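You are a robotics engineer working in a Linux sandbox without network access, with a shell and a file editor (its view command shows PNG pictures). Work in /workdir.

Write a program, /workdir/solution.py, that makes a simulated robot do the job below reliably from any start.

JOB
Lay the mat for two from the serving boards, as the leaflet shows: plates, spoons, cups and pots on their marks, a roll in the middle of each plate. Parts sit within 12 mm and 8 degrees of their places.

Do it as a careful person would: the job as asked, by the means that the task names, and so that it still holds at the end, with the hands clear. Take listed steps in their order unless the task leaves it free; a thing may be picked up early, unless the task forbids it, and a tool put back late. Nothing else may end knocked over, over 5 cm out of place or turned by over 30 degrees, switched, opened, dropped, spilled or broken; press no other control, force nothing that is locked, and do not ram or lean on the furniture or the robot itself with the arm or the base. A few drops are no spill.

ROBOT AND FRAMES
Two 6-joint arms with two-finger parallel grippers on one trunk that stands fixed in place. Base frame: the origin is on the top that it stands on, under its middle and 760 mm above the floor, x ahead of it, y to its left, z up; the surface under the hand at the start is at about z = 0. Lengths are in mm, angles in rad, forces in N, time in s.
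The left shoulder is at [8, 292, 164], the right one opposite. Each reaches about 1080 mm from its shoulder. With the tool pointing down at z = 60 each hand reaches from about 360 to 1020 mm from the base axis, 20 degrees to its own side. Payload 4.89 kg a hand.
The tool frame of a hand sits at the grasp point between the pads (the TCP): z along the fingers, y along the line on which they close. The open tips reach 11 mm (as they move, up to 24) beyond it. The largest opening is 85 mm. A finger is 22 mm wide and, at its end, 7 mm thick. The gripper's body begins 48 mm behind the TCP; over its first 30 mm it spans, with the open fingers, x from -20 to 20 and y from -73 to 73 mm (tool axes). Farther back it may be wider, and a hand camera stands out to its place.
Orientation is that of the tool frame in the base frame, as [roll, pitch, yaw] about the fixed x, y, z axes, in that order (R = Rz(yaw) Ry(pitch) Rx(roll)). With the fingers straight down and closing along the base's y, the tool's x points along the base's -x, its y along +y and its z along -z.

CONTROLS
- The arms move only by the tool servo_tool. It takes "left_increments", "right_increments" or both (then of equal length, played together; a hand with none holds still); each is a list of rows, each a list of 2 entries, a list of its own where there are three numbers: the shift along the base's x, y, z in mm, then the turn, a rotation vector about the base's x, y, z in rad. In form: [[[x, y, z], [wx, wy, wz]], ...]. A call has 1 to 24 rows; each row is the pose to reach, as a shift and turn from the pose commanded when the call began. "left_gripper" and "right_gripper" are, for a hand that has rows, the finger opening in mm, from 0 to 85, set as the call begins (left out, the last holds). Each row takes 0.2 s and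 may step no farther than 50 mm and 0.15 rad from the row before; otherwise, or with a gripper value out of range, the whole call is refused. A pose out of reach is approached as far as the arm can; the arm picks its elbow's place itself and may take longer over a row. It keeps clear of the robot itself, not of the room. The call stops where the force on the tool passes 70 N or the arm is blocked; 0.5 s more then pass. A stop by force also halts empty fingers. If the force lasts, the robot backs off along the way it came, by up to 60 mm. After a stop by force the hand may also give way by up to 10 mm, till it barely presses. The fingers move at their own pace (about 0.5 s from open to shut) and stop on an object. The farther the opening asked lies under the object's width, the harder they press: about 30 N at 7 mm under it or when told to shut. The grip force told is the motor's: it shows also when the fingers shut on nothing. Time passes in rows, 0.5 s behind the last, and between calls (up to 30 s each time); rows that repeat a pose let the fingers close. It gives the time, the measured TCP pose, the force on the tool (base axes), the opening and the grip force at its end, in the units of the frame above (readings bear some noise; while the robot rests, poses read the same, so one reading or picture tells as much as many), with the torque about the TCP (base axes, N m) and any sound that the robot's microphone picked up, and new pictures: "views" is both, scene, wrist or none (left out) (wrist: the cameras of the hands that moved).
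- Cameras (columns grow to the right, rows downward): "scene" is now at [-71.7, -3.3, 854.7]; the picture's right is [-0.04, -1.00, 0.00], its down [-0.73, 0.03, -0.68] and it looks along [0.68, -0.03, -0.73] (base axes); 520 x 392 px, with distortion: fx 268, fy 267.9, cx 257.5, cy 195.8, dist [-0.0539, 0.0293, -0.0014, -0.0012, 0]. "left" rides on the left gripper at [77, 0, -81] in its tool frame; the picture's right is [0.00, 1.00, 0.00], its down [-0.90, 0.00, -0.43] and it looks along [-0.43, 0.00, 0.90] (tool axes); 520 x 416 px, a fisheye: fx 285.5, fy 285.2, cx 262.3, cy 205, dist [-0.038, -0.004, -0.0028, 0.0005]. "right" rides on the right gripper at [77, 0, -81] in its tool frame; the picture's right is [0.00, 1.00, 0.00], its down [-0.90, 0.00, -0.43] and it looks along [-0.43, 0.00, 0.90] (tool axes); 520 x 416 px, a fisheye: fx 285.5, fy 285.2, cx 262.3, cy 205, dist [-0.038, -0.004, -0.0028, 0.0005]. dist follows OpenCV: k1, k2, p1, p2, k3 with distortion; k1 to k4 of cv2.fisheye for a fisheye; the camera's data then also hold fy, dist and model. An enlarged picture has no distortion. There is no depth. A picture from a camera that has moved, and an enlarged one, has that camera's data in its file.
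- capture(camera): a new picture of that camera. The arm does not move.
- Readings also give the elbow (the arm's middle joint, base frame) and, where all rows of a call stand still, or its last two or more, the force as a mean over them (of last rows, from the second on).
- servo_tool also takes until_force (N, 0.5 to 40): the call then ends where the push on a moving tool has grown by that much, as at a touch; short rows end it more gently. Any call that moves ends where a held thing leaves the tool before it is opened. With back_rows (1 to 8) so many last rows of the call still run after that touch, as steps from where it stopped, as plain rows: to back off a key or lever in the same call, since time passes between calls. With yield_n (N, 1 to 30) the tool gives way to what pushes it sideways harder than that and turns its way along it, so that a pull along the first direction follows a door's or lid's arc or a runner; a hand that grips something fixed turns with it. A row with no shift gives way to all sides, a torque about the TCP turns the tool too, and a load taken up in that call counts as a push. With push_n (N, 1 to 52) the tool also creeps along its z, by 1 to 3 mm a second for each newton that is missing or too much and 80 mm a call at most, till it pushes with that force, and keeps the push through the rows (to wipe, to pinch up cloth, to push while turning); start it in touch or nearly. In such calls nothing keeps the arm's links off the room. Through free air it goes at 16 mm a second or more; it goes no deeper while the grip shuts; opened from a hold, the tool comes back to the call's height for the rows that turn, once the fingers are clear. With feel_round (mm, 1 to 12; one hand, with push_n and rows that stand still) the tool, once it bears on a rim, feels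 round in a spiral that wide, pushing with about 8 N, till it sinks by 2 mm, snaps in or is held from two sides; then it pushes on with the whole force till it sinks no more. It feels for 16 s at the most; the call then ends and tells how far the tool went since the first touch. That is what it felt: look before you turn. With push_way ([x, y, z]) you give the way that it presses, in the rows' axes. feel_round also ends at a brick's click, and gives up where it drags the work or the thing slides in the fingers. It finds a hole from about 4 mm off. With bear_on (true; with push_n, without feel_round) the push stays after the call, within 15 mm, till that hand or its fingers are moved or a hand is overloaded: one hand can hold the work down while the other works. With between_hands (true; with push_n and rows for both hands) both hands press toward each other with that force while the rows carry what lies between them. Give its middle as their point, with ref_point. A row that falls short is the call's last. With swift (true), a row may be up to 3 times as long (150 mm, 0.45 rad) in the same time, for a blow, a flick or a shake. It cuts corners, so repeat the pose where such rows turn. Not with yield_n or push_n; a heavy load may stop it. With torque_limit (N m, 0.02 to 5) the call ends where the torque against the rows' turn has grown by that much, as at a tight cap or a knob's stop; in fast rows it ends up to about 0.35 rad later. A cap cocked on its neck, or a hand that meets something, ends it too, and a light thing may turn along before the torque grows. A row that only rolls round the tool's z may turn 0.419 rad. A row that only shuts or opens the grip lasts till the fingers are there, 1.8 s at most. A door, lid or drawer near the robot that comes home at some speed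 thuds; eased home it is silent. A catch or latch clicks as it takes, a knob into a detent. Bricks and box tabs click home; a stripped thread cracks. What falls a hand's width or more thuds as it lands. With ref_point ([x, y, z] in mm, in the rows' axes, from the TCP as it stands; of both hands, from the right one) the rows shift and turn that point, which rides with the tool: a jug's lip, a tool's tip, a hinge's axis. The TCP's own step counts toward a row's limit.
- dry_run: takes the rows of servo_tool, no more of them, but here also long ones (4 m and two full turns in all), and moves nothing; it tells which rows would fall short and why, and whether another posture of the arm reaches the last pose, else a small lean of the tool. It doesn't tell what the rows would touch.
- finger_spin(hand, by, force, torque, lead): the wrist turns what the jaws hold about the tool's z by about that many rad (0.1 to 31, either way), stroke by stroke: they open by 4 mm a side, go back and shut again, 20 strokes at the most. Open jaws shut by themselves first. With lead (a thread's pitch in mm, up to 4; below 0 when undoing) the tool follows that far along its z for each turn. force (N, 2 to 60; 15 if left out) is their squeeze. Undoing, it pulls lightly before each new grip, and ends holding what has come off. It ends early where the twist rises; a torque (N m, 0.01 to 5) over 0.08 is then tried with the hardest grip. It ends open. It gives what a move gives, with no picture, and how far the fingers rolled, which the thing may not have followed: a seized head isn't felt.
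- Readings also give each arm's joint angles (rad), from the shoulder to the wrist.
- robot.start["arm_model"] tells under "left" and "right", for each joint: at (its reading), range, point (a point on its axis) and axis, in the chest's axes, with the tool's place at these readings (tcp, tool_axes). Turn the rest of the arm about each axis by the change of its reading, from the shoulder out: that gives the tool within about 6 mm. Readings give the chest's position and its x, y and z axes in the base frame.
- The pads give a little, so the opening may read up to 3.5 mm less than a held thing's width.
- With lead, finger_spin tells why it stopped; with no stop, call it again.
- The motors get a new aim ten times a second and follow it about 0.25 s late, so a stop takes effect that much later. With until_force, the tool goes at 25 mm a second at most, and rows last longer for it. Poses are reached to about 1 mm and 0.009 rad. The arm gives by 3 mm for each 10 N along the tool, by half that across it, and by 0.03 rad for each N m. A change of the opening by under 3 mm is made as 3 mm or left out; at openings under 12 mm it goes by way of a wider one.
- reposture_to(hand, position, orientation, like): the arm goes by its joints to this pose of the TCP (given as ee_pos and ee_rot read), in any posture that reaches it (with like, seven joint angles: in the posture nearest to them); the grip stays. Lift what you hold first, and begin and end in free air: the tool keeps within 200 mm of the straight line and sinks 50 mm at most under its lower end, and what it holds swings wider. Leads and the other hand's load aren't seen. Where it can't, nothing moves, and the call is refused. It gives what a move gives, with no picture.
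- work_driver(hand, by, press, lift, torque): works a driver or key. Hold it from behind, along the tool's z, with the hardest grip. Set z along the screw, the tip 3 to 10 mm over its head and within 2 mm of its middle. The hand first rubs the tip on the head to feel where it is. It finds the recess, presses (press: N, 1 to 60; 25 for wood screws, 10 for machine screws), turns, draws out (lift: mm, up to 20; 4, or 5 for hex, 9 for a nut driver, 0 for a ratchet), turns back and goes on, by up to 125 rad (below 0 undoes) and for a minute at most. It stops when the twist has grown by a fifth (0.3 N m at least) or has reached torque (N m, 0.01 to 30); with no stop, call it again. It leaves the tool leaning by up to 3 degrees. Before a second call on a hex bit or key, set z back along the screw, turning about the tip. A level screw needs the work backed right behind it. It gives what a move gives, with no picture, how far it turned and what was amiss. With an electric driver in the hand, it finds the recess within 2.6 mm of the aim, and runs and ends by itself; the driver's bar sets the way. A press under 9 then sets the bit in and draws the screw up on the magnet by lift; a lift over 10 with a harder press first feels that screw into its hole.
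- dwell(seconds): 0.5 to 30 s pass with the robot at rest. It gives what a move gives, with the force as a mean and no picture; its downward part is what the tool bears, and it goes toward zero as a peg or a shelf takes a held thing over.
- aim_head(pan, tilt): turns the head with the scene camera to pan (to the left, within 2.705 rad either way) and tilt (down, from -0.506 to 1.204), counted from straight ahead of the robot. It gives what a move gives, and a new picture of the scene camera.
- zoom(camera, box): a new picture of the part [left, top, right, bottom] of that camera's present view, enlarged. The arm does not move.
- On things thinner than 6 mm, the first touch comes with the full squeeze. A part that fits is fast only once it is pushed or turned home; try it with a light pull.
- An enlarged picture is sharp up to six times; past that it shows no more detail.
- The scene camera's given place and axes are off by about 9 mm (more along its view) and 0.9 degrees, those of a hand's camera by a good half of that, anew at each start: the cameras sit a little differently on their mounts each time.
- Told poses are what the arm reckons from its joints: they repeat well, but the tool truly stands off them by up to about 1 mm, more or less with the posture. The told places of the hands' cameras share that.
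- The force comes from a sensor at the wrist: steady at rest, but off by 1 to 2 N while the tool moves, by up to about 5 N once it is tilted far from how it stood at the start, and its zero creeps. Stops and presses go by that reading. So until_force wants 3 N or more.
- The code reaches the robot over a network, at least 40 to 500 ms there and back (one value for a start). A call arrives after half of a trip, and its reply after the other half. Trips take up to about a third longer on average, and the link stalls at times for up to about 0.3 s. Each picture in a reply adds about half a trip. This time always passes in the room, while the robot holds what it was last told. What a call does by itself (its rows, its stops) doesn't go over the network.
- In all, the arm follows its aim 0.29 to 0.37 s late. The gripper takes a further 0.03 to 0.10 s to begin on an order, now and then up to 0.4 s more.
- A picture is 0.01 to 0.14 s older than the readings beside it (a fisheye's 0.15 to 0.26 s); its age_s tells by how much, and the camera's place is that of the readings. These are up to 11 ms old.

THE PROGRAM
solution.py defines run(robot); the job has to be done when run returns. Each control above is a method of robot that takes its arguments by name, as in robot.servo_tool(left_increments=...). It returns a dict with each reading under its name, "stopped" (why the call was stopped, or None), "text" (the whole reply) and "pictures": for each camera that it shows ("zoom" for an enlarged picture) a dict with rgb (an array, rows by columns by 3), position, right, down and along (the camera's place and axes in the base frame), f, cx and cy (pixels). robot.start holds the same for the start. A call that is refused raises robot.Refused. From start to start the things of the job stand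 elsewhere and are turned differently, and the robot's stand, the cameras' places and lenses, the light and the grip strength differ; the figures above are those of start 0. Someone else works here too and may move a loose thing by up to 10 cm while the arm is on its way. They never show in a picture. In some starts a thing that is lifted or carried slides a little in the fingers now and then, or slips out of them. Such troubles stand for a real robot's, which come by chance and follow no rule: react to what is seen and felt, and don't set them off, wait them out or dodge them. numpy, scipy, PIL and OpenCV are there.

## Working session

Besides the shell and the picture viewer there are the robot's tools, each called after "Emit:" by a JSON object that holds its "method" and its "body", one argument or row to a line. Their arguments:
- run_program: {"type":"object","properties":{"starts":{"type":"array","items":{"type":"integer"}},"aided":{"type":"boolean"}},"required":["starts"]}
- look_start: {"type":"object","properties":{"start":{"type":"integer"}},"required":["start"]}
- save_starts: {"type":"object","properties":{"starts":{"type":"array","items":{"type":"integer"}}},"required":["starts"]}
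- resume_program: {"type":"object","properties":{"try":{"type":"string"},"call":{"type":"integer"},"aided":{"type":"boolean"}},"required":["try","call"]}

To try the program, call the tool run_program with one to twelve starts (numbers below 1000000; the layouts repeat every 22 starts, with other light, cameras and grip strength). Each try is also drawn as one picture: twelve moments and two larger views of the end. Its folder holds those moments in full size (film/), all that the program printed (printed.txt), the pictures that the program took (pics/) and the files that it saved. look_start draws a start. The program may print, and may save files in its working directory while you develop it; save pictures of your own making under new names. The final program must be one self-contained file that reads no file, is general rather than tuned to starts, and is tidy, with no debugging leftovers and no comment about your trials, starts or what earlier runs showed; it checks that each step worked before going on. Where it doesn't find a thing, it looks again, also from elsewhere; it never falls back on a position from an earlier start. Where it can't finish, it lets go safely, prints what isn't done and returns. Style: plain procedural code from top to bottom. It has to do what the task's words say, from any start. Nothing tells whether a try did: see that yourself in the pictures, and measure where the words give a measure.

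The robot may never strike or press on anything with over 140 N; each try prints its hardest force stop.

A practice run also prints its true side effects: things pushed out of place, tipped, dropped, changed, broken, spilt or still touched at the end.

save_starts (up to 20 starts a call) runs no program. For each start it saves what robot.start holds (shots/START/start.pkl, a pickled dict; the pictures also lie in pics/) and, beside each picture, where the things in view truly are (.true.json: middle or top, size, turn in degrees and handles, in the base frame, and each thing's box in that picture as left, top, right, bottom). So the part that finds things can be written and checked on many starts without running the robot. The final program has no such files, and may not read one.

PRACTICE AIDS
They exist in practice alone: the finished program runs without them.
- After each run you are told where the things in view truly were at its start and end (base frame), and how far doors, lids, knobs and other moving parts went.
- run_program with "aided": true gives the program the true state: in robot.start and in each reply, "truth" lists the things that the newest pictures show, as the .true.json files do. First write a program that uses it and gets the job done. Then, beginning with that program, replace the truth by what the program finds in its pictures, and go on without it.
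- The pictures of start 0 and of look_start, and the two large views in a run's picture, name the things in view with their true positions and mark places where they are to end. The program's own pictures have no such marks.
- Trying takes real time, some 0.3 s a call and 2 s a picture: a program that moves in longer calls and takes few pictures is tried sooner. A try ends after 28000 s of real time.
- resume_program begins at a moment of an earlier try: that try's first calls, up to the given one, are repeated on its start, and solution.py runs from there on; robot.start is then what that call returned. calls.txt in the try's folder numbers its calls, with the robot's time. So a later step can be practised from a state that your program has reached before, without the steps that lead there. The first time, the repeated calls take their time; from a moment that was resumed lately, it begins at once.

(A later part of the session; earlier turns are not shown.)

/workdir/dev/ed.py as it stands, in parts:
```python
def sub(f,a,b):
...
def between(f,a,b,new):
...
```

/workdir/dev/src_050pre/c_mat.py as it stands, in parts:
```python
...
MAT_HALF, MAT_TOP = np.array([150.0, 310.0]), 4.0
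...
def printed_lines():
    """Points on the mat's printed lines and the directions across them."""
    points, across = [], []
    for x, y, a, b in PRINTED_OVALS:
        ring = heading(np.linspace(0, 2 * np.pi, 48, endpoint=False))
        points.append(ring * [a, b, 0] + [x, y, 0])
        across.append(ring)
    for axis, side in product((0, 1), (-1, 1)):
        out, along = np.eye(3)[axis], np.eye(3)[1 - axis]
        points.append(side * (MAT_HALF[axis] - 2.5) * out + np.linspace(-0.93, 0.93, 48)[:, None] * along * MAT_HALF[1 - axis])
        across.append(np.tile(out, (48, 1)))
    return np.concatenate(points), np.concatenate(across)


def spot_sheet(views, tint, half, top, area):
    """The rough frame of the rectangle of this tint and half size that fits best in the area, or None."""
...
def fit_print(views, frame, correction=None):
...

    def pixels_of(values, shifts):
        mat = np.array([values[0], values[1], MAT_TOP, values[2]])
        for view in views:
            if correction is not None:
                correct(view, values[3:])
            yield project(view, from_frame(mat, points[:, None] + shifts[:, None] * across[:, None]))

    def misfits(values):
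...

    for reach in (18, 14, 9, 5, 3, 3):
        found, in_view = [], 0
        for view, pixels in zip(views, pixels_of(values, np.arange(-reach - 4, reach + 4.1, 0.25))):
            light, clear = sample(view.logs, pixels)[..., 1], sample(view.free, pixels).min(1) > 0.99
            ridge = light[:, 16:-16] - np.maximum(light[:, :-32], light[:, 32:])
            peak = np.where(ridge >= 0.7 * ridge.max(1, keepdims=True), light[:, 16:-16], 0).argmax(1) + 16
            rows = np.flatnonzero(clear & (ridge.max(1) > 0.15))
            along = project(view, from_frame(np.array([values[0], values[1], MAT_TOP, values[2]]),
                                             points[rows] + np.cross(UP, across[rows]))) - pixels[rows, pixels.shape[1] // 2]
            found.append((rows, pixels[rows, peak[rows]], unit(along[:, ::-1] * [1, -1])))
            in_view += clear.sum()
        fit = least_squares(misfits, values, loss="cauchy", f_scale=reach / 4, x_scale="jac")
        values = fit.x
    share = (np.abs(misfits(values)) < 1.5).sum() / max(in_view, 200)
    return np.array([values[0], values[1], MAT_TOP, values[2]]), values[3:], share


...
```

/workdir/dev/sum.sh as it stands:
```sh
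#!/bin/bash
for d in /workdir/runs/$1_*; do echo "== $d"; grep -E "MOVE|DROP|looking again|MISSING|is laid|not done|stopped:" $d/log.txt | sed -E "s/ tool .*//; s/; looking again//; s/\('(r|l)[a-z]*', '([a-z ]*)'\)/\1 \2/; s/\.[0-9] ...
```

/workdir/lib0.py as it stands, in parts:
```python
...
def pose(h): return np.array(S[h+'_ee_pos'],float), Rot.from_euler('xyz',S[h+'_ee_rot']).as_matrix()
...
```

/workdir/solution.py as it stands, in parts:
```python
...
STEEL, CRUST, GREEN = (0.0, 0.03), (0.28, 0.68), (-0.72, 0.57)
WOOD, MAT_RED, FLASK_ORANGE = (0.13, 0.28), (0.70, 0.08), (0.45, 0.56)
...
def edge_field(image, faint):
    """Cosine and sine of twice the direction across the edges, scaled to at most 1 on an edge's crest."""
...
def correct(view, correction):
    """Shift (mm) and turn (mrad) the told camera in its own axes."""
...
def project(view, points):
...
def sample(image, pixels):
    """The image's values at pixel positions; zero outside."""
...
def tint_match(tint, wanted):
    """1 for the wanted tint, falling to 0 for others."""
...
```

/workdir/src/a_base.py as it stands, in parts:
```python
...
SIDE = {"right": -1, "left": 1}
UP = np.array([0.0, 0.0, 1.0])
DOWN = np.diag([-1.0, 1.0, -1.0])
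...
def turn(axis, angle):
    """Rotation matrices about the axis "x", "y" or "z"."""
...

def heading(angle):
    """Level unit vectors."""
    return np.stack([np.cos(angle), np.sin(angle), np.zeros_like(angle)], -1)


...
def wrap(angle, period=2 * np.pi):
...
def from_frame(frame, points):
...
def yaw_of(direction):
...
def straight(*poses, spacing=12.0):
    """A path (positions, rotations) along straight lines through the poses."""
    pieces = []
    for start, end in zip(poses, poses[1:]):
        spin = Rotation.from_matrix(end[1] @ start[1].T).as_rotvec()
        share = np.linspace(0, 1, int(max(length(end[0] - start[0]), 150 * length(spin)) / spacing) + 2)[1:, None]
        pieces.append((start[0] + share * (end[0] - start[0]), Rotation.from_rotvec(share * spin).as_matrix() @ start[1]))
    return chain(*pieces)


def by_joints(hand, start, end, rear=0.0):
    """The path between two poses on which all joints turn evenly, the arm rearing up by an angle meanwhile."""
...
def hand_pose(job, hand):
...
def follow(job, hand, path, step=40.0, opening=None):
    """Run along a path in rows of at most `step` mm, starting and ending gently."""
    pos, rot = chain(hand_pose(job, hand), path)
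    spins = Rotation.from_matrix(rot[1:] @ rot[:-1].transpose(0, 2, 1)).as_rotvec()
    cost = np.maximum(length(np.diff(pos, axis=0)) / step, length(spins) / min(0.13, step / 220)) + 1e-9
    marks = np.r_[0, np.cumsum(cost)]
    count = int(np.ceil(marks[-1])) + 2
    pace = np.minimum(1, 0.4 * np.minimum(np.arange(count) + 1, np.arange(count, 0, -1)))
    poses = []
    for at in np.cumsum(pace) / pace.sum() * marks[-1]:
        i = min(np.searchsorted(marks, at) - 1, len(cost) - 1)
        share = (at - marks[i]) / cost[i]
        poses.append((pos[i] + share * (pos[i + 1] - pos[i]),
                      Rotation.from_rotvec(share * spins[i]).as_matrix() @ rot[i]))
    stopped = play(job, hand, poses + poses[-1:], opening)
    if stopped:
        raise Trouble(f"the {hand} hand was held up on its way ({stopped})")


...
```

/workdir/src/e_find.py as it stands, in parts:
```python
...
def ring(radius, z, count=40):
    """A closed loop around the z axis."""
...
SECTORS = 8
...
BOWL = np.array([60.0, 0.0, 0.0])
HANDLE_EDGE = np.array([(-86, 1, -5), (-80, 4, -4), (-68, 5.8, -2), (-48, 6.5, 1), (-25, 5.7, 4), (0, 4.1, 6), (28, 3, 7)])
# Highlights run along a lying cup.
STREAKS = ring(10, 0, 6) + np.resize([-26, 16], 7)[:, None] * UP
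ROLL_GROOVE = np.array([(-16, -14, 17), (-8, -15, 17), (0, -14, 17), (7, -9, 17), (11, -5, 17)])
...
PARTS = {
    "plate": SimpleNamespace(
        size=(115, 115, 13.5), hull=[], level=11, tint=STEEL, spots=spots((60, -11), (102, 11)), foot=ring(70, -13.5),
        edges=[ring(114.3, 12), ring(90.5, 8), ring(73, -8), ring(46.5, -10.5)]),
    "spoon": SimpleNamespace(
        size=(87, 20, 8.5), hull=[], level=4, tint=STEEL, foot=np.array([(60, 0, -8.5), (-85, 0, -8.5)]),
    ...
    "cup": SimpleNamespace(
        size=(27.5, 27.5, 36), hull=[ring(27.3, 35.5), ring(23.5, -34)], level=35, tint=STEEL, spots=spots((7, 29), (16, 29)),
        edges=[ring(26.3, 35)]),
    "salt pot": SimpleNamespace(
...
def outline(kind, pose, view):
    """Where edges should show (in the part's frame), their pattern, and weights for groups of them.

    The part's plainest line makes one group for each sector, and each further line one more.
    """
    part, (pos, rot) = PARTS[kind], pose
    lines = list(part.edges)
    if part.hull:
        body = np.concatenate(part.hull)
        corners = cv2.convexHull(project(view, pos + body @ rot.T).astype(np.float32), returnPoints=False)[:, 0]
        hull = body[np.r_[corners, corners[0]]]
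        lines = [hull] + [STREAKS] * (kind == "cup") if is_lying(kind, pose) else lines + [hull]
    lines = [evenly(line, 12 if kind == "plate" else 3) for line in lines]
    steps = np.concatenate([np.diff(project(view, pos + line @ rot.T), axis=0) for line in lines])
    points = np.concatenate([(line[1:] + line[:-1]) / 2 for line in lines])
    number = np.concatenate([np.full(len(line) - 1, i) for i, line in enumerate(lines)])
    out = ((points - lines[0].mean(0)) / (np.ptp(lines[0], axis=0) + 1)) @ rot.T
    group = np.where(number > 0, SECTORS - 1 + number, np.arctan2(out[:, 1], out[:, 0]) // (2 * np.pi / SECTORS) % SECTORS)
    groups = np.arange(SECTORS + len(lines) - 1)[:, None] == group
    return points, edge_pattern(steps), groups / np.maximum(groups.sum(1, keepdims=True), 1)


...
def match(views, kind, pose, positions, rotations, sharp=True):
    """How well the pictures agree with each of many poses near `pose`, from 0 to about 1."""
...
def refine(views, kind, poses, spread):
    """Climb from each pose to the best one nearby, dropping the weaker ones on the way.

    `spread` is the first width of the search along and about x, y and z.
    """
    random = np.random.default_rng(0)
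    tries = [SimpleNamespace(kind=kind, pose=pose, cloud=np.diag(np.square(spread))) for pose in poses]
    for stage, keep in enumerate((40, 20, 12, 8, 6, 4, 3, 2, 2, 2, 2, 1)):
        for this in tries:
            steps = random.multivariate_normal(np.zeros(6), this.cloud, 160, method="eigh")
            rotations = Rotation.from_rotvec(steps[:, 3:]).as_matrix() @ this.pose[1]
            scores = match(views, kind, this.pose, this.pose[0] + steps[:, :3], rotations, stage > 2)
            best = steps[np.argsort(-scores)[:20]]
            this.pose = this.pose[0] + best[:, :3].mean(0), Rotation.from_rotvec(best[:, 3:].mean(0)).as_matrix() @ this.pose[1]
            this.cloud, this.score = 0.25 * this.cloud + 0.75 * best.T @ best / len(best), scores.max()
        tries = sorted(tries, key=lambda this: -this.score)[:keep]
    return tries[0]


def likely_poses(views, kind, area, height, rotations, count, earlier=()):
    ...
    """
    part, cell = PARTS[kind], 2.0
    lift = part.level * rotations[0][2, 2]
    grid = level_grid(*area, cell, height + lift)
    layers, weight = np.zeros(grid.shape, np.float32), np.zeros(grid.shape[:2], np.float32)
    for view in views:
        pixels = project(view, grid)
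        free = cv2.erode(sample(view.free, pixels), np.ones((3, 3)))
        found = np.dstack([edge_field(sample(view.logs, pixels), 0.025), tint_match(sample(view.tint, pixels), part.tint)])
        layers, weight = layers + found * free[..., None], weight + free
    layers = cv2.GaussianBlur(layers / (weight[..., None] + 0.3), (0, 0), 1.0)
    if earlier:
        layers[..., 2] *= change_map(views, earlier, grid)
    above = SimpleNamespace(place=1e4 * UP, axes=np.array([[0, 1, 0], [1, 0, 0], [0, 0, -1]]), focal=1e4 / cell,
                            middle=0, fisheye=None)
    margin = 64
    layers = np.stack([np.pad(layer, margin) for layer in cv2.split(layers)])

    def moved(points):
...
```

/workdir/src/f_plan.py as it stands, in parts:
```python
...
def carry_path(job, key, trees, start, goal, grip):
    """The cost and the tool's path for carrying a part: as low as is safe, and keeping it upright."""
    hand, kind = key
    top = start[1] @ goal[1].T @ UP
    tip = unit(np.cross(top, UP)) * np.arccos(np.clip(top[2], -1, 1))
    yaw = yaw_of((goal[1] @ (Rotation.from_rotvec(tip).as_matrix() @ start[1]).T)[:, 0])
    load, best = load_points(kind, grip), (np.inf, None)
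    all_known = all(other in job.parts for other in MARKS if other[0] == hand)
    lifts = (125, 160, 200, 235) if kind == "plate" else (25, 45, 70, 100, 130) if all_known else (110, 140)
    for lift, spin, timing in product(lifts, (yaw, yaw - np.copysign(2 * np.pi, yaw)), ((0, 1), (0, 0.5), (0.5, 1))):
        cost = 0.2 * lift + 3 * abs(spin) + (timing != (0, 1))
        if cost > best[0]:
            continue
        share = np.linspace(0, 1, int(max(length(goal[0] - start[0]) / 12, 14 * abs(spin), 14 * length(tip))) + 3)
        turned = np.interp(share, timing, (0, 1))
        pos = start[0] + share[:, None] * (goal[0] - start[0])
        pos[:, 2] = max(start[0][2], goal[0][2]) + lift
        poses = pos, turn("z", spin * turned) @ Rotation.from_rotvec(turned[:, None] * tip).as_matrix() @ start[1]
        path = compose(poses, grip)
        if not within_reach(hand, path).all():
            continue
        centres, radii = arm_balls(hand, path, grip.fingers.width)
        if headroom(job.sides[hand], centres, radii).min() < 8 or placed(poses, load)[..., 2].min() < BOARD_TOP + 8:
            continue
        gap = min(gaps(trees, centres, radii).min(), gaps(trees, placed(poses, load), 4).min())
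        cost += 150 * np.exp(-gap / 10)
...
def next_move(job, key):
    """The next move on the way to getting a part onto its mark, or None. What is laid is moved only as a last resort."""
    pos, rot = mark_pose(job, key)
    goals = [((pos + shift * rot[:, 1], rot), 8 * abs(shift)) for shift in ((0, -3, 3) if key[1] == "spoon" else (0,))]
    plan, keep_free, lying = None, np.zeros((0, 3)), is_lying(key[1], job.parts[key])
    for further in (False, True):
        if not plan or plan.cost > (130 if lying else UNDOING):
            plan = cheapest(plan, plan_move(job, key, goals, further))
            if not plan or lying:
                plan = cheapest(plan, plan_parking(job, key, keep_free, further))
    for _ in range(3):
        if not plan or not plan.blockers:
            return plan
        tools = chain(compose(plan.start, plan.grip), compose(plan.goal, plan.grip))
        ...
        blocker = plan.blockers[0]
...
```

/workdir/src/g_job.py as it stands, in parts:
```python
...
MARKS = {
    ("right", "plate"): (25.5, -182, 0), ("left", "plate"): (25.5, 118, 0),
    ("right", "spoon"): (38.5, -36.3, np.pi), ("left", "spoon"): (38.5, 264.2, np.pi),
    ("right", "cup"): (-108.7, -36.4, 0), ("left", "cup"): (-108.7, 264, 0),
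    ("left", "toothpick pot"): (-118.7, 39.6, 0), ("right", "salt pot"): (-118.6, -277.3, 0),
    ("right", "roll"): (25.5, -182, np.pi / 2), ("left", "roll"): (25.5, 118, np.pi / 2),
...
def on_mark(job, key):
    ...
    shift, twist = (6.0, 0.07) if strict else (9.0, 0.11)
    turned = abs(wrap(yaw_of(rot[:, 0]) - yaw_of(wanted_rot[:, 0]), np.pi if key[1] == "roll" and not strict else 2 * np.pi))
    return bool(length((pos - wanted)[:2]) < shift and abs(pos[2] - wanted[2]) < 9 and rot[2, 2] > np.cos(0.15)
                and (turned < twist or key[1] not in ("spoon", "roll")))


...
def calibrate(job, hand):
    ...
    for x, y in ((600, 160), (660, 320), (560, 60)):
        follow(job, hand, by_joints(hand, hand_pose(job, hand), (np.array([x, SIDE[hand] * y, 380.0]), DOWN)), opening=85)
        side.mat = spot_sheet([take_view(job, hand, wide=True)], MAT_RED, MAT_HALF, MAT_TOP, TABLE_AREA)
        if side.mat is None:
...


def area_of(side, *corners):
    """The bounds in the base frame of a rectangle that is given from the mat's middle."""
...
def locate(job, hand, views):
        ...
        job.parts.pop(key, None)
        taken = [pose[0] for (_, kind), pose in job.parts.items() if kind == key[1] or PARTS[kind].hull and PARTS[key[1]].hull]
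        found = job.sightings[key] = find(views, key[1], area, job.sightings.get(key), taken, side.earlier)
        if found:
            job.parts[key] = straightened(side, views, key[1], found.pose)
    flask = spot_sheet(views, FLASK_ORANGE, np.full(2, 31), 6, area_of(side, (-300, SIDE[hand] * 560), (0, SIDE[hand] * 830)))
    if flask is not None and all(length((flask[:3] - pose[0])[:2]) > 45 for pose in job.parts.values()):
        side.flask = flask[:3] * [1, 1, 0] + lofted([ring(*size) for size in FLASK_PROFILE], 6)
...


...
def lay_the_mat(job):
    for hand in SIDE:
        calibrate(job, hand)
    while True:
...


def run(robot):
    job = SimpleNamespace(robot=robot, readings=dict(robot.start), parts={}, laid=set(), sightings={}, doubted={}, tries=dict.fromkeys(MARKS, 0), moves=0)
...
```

```bash
cd /workdir; cp -r src dev/src_055pre; python - <<'E'
exec(open('dev/ed.py').read())
sub('src/a_base.py','''        pieces.append((start[0] + share * (end[0] - start[0]), Rotation.from_rotvec(share * spin).as_matrix() @ start[1]))
''','''        pieces.append((start[0] + share * (end[0] - start[0]), spun(share * spin, start[1])))
''')
sub('src/a_base.py','''def heading(angle):''','''def spun(spin, rot):
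    """A rotation, turned further by rotation vectors."""
    return Rotation.from_rotvec(spin).as_matrix() @ rot


def heading(angle):''')
sub('src/a_base.py','''        poses.append((pos[i] + share * (pos[i + 1] - pos[i]),
                      Rotation.from_rotvec(share * spins[i]).as_matrix() @ rot[i]))
''','''        poses.append((pos[i] + share * (pos[i + 1] - pos[i]), spun(share * spins[i], rot[i])))
''')
sub('src/c_mat.py','''        points.append(side * (MAT_HALF[axis] - 2.5) * out + np.linspace(-0.93, 0.93, 48)[:, None] * along * MAT_HALF[1 - axis])
''','''        middle = side * (MAT_HALF[axis] - 2.5) * out
        points.append(middle + np.linspace(-0.93, 0.93, 48)[:, None] * along * MAT_HALF[1 - axis])
''')
sub('src/c_mat.py','''        ring = heading(np.linspace(0, 2 * np.pi, 48, endpoint=False))
        points.append(ring * [a, b, 0] + [x, y, 0])
        across.append(ring)
''','''        circle = heading(np.linspace(0, 2 * np.pi, 48, endpoint=False))
        points.append(circle * [a, b, 0] + [x, y, 0])
        across.append(circle)
''')
sub('src/c_mat.py','''    def pixels_of(values, shifts):
        mat = np.array([values[0], values[1], MAT_TOP, values[2]])
        for view in views:
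            if correction is not None:
                correct(view, values[3:])
            yield project(view, from_frame(mat, points[:, None] + shifts[:, None] * across[:, None]))
''','''    def frame_of(values):
        return np.array([values[0], values[1], MAT_TOP, values[2]])

    def pixels_of(values, shifts):
        for view in views:
            if correction is not None:
                correct(view, values[3:])
            yield project(view, from_frame(frame_of(values), points[:, None] + shifts[:, None] * across[:, None]))
''')
sub('src/c_mat.py','''            along = project(view, from_frame(np.array([values[0], values[1], MAT_TOP, values[2]]),
                                             points[rows] + np.cross(UP, across[rows]))) - pixels[rows, pixels.shape[1] // 2]
''','''            onward = from_frame(frame_of(values), points[rows] + np.cross(UP, across[rows]))
            along = project(view, onward) - pixels[rows, pixels.shape[1] // 2]
''')
sub('src/c_mat.py','''        fit = least_squares(misfits, values, loss="cauchy", f_scale=reach / 4, x_scale="jac")
        values = fit.x
''','''        values = least_squares(misfits, values, loss="cauchy", f_scale=reach / 4, x_scale="jac").x
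''')
sub('src/c_mat.py','''    return np.array([values[0], values[1], MAT_TOP, values[2]]), values[3:], share
''','''    return frame_of(values), values[3:], share
''')
sub('src/e_find.py','''HANDLE_EDGE = np.array([(-86, 1, -5), (-80, 4, -4), (-68, 5.8, -2), (-48, 6.5, 1), (-25, 5.7, 4), (0, 4.1, 6), (28, 3, 7)])
''','''HANDLE_EDGE = np.array([(-86, 1, -5), (-80, 4, -4), (-68, 5.8, -2), (-48, 6.5, 1), (-25, 5.7, 4), (0, 4.1, 6),
                        (28, 3, 7)])
''')
sub('src/e_find.py','''tint=STEEL, spots=spots((7, 29), (16, 29)),
        edges=[ring(26.3, 35)]),''','''tint=STEEL,
        spots=spots((7, 29), (16, 29)), edges=[ring(26.3, 35)]),''')
sub('src/e_find.py','''    group = np.where(number > 0, SECTORS - 1 + number, np.arctan2(out[:, 1], out[:, 0]) // (2 * np.pi / SECTORS) % SECTORS)
''','''    group = np.where(number > 0, SECTORS - 1 + number, yaw_of(out) // (2 * np.pi / SECTORS) % SECTORS)
''')
sub('src/e_find.py','''            rotations = Rotation.from_rotvec(steps[:, 3:]).as_matrix() @ this.pose[1]
            scores = match(views, kind, this.pose, this.pose[0] + steps[:, :3], rotations, stage > 2)
''','''            positions, rotations = this.pose[0] + steps[:, :3], spun(steps[:, 3:], this.pose[1])
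            scores = match(views, kind, this.pose, positions, rotations, stage > 2)
''')
sub('src/e_find.py','''Rotation.from_rotvec(best[:, 3:].mean(0)).as_matrix() @ this.pose[1]''','''spun(best[:, 3:].mean(0), this.pose[1])''')
sub('src/e_find.py','''        found = np.dstack([edge_field(sample(view.logs, pixels), 0.025), tint_match(sample(view.tint, pixels), part.tint)])
        layers, weight = layers + found * free[..., None], weight + free
''','''        edges, tinted = edge_field(sample(view.logs, pixels), 0.025), tint_match(sample(view.tint, pixels), part.tint)
        layers, weight = layers + np.dstack([edges, tinted]) * free[..., None], weight + free
''')
sub('src/f_plan.py','''    """The next move on the way to getting a part onto its mark, or None. What is laid is moved only as a last resort."""''',
'''    """The next move toward getting a part onto its mark, or None. What is laid is moved only as a last resort."""''')
sub('src/f_plan.py','''(Rotation.from_rotvec(tip).as_matrix() @ start[1]).T''','''spun(tip, start[1]).T''')
sub('src/f_plan.py','''turn("z", spin * turned) @ Rotation.from_rotvec(turned[:, None] * tip).as_matrix() @ start[1]''','''turn("z", spin * turned) @ spun(turned[:, None] * tip, start[1])''')
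sub('src/g_job.py','''    turned = abs(wrap(yaw_of(rot[:, 0]) - yaw_of(wanted_rot[:, 0]), np.pi if key[1] == "roll" and not strict else 2 * np.pi))
''','''    period = np.pi if key[1] == "roll" and not strict else 2 * np.pi
    turned = abs(wrap(yaw_of(rot[:, 0]) - yaw_of(wanted_rot[:, 0]), period))
''')
sub('src/g_job.py','''        follow(job, hand, by_joints(hand, hand_pose(job, hand), (np.array([x, SIDE[hand] * y, 380.0]), DOWN)), opening=85)
''','''        lookout = np.array([x, SIDE[hand] * y, 380.0]), DOWN
        follow(job, hand, by_joints(hand, hand_pose(job, hand), lookout), opening=85)
''')
sub('src/g_job.py','''        taken = [pose[0] for (_, kind), pose in job.parts.items() if kind == key[1] or PARTS[kind].hull and PARTS[key[1]].hull]
''','''        taken = [pose[0] for (_, kind), pose in job.parts.items()
                 if kind == key[1] or PARTS[kind].hull and PARTS[key[1]].hull]
''')
sub('src/g_job.py','''    flask = spot_sheet(views, FLASK_ORANGE, np.full(2, 31), 6, area_of(side, (-300, SIDE[hand] * 560), (0, SIDE[hand] * 830)))
''','''    beside = area_of(side, (-300, SIDE[hand] * 560), (0, SIDE[hand] * 830))
    flask = spot_sheet(views, FLASK_ORANGE, np.full(2, 31), 6, beside)
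''')
between('src/g_job.py','def run(robot):','    try:\n        for hand in SIDE:','''def unseen_side():
    """What is known of a hand's camera and of its side of the table before it has looked."""
    return SimpleNamespace(correction=np.zeros(6), white=np.zeros(2, np.float32), mat=None, board=None,
                           leaflet=np.zeros((0, 3)), flask=np.zeros((0, 3)), failed=[], earlier=[], surveyed=-1)


def run(robot):
    job = SimpleNamespace(robot=robot, readings=dict(robot.start), sides={hand: unseen_side() for hand in SIDE},
                          parts={}, laid=set(), sightings={}, doubted={}, tries=dict.fromkeys(MARKS, 0), moves=0)
''')
E
awk 'length>120{print FILENAME":"FNR": "length}' src/*.py; tail -30 src/g_job.py; python dev/mk.py dev/log.py; python -c "import ast;ast.parse(open('solution.py').read())"; cat dev/mk.py
```

```text
    while True:
        waiting = [key for key in MARKS if not on_mark(job, key) and job.tries[key] < MOST_TRIES
                   and (key[1] != "roll" or on_mark(job, (key[0], "plate")))]
        stale = [hand for hand in SIDE if job.sides[hand].surveyed < job.moves]
        if waiting:
            serve(job, waiting[0])
        elif stale:
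            survey(job, stale[0])
        else:
            return


def unseen_side():
    """What is known of a hand's camera and of its side of the table before it has looked."""
    return SimpleNamespace(correction=np.zeros(6), white=np.zeros(2, np.float32), mat=None, board=None,
                           leaflet=np.zeros((0, 3)), flask=np.zeros((0, 3)), failed=[], earlier=[], surveyed=-1)


def run(robot):
    job = SimpleNamespace(robot=robot, readings=dict(robot.start), sides={hand: unseen_side() for hand in SIDE},
                          parts={}, laid=set(), sightings={}, doubted={}, tries=dict.fromkeys(MARKS, 0), moves=0)
    try:
        for hand in SIDE:
            pose = hand_pose(job, hand)
            follow(job, hand, straight(pose, raised(pose, 380 - pose[0][2])))
        lay_the_mat(job)
    except (Trouble, robot.Refused) as trouble:
        print(f"stopped: {trouble}")
    missing = [f"{kind} ({hand})" for hand, kind in MARKS if not on_mark(job, (hand, kind))]
    print("not done: " + ", ".join(missing) if missing else "the mat is laid")
import glob,sys
def build(extra=()):
    return ''.join(open(f).read() for f in sorted(glob.glob('/workdir/src/*.py'))+list(extra))
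if __name__=='__main__':
    open('/workdir/solution.py','w').write(build(sys.argv[1:]))
```

Emit:
{"method": "run_program", "body": {
  "starts": [58]
}}

```text
start 58: the program ran to its end; ended at 969 s after 431 calls; force stops 0; side effects: none; picture: runs/055_start58/film.png
truly, at the start (base frame, mm): dinner plate middle [675.0, -543.0, 22.0], turned 90.0 degrees; table spoon middle [705.0, -385.0, 16.0], turned 180.0 degrees; steel cup middle [842.0, -343.0, 42.0], turned 0.0 degrees; bread roll middle [908.0, -477.0, 26.0], turned 145.0 degrees; salt pot middle [859.0, -643.0, 45.0], turned -48.0 degrees; dinner plate middle [618.0, 484.0, 22.0], turned -3.0 degrees; table spoon middle [689.0, 316.0, 16.0], turned 179.0 degrees; steel cup middle [862.0, 315.0, 44.0], turned -3.0 degrees; bread roll middle [862.0, 486.0, 28.0], turned -168.0 degrees; toothpick pot middle [856.0, 560.0, 45.0], turned 60.0 degrees; table laying leaflet middle [535.0, -40.0, 143.0], turned 90.0 degrees; left serving board middle [725.0, -510.0, 4.0], turned 90.0 degrees; printed table mat middle [760.0, -40.0, 2.0], turned 90.0 degrees; right serving board middle [712.0, 441.0, 4.0], turned 89.0 degrees; toothpick tube middle [263.0, -211.0, 11.0], turned -44.0 degrees
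truly, at the end (base frame, mm): dinner plate middle [785.0, -227.0, 18.0], turned 92.0 degrees; table spoon middle [799.0, -77.0, 12.0], turned 179.0 degrees; steel cup middle [651.0, -77.0, 40.0], turned 32.0 degrees; bread roll middle [784.0, -226.0, 27.0], turned 94.0 degrees; salt pot middle [642.0, -318.0, 41.0], turned -37.0 degrees; dinner plate middle [785.0, 82.0, 18.0], turned 61.0 degrees; table spoon middle [800.0, 224.0, 12.0], turned -180.0 degrees; steel cup middle [653.0, 228.0, 40.0], turned -15.0 degrees; bread roll middle [786.0, 79.0, 27.0], turned 89.0 degrees; toothpick pot middle [642.0, -1.0, 41.0], turned 19.0 degrees; orange flask middle [600.0, 655.0, 124.0], turned -90.0 degrees; left serving board middle [725.0, -510.0, 4.0], turned 90.0 degrees; right serving board middle [712.0, 441.0, 4.0], turned 89.0 degrees; red cloth middle [408.0, -651.0, 13.0], its own corners [[357.0, -520.0, 3.0], [330.0, -669.0, 6.0], [351.0, -742.0, 23.0], [466.0, -549.0, 21.0]], 51% lying open
the spoon is not where it was seen; looking again
the left hand was held up on its way (stopped in row 12 (left hand): the held thing left the tool; the commanded pose is now the measured one); looking again
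the mat is laid
```

View /workdir/runs/055_start58/film.png

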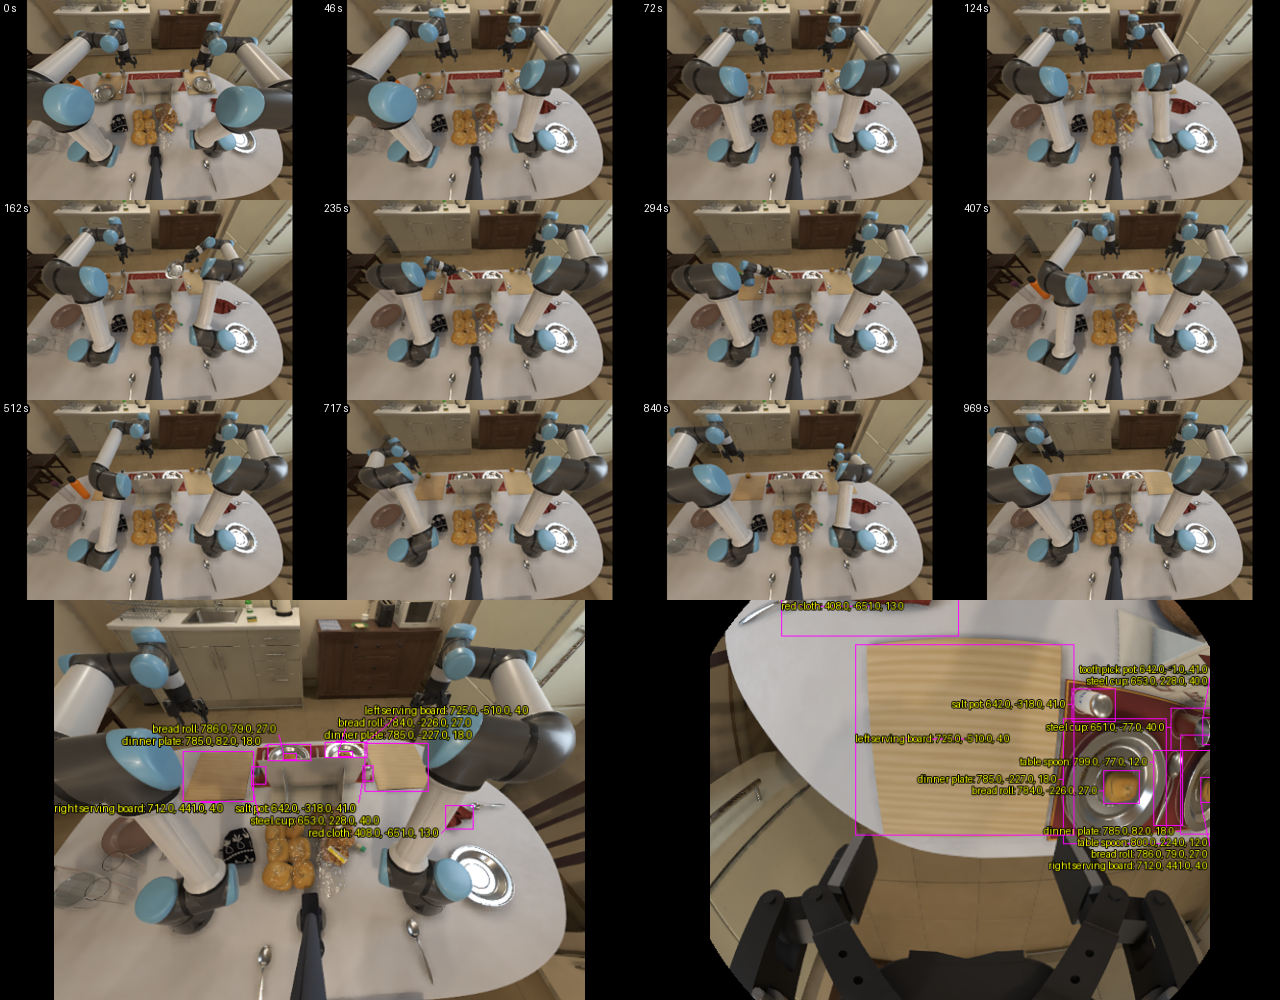

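```bash
cd /workdir; dev/sum.sh 055 130
```

```text
== /workdir/runs/055_start58
[38] MOVE r cup cost 90 [ 840 -342 42] -> [ 854 -551 42 ]
[63] MOVE r plate cost 46 [ 673 -544 21] -> [ 785 -223 17]
[89] MOVE l plate cost 95 [616 483 21] -> [785 77 17]
[115] MOVE l plate cost 29 [791 77 17] -> [785 77 17]
[142] MOVE r spoon cost 37 [ 704 -386 14] -> [798 -77 12]
[167] MOVE l spoon cost 59 [689 315 14] -> [798 223 12]
[199] MOVE l spoon cost 67 [733 397 14] -> [798 223 12]
[236] MOVE l spoon cost 66 [743 393 14 ] -> [798 223 12]
[261] MOVE r cup cost 33 [ 851 -558 43] -> [651 -77 40 ]
[288] MOVE l cup cost 24 [860 316 43] -> [650 223 40 ]
[314] MOVE l toothpick pot cost 54 [854 559 44] -> [641 -0 41 ]
[340] MOVE r salt pot cost 26 [ 858 -643 43] -> [ 640 -318 41 ]
[365] MOVE r roll cost 45 [ 906 -478 24] -> [ 784 -225 26]
[391] MOVE l roll cost 45 [860 486 28] -> [784 80 26]
```

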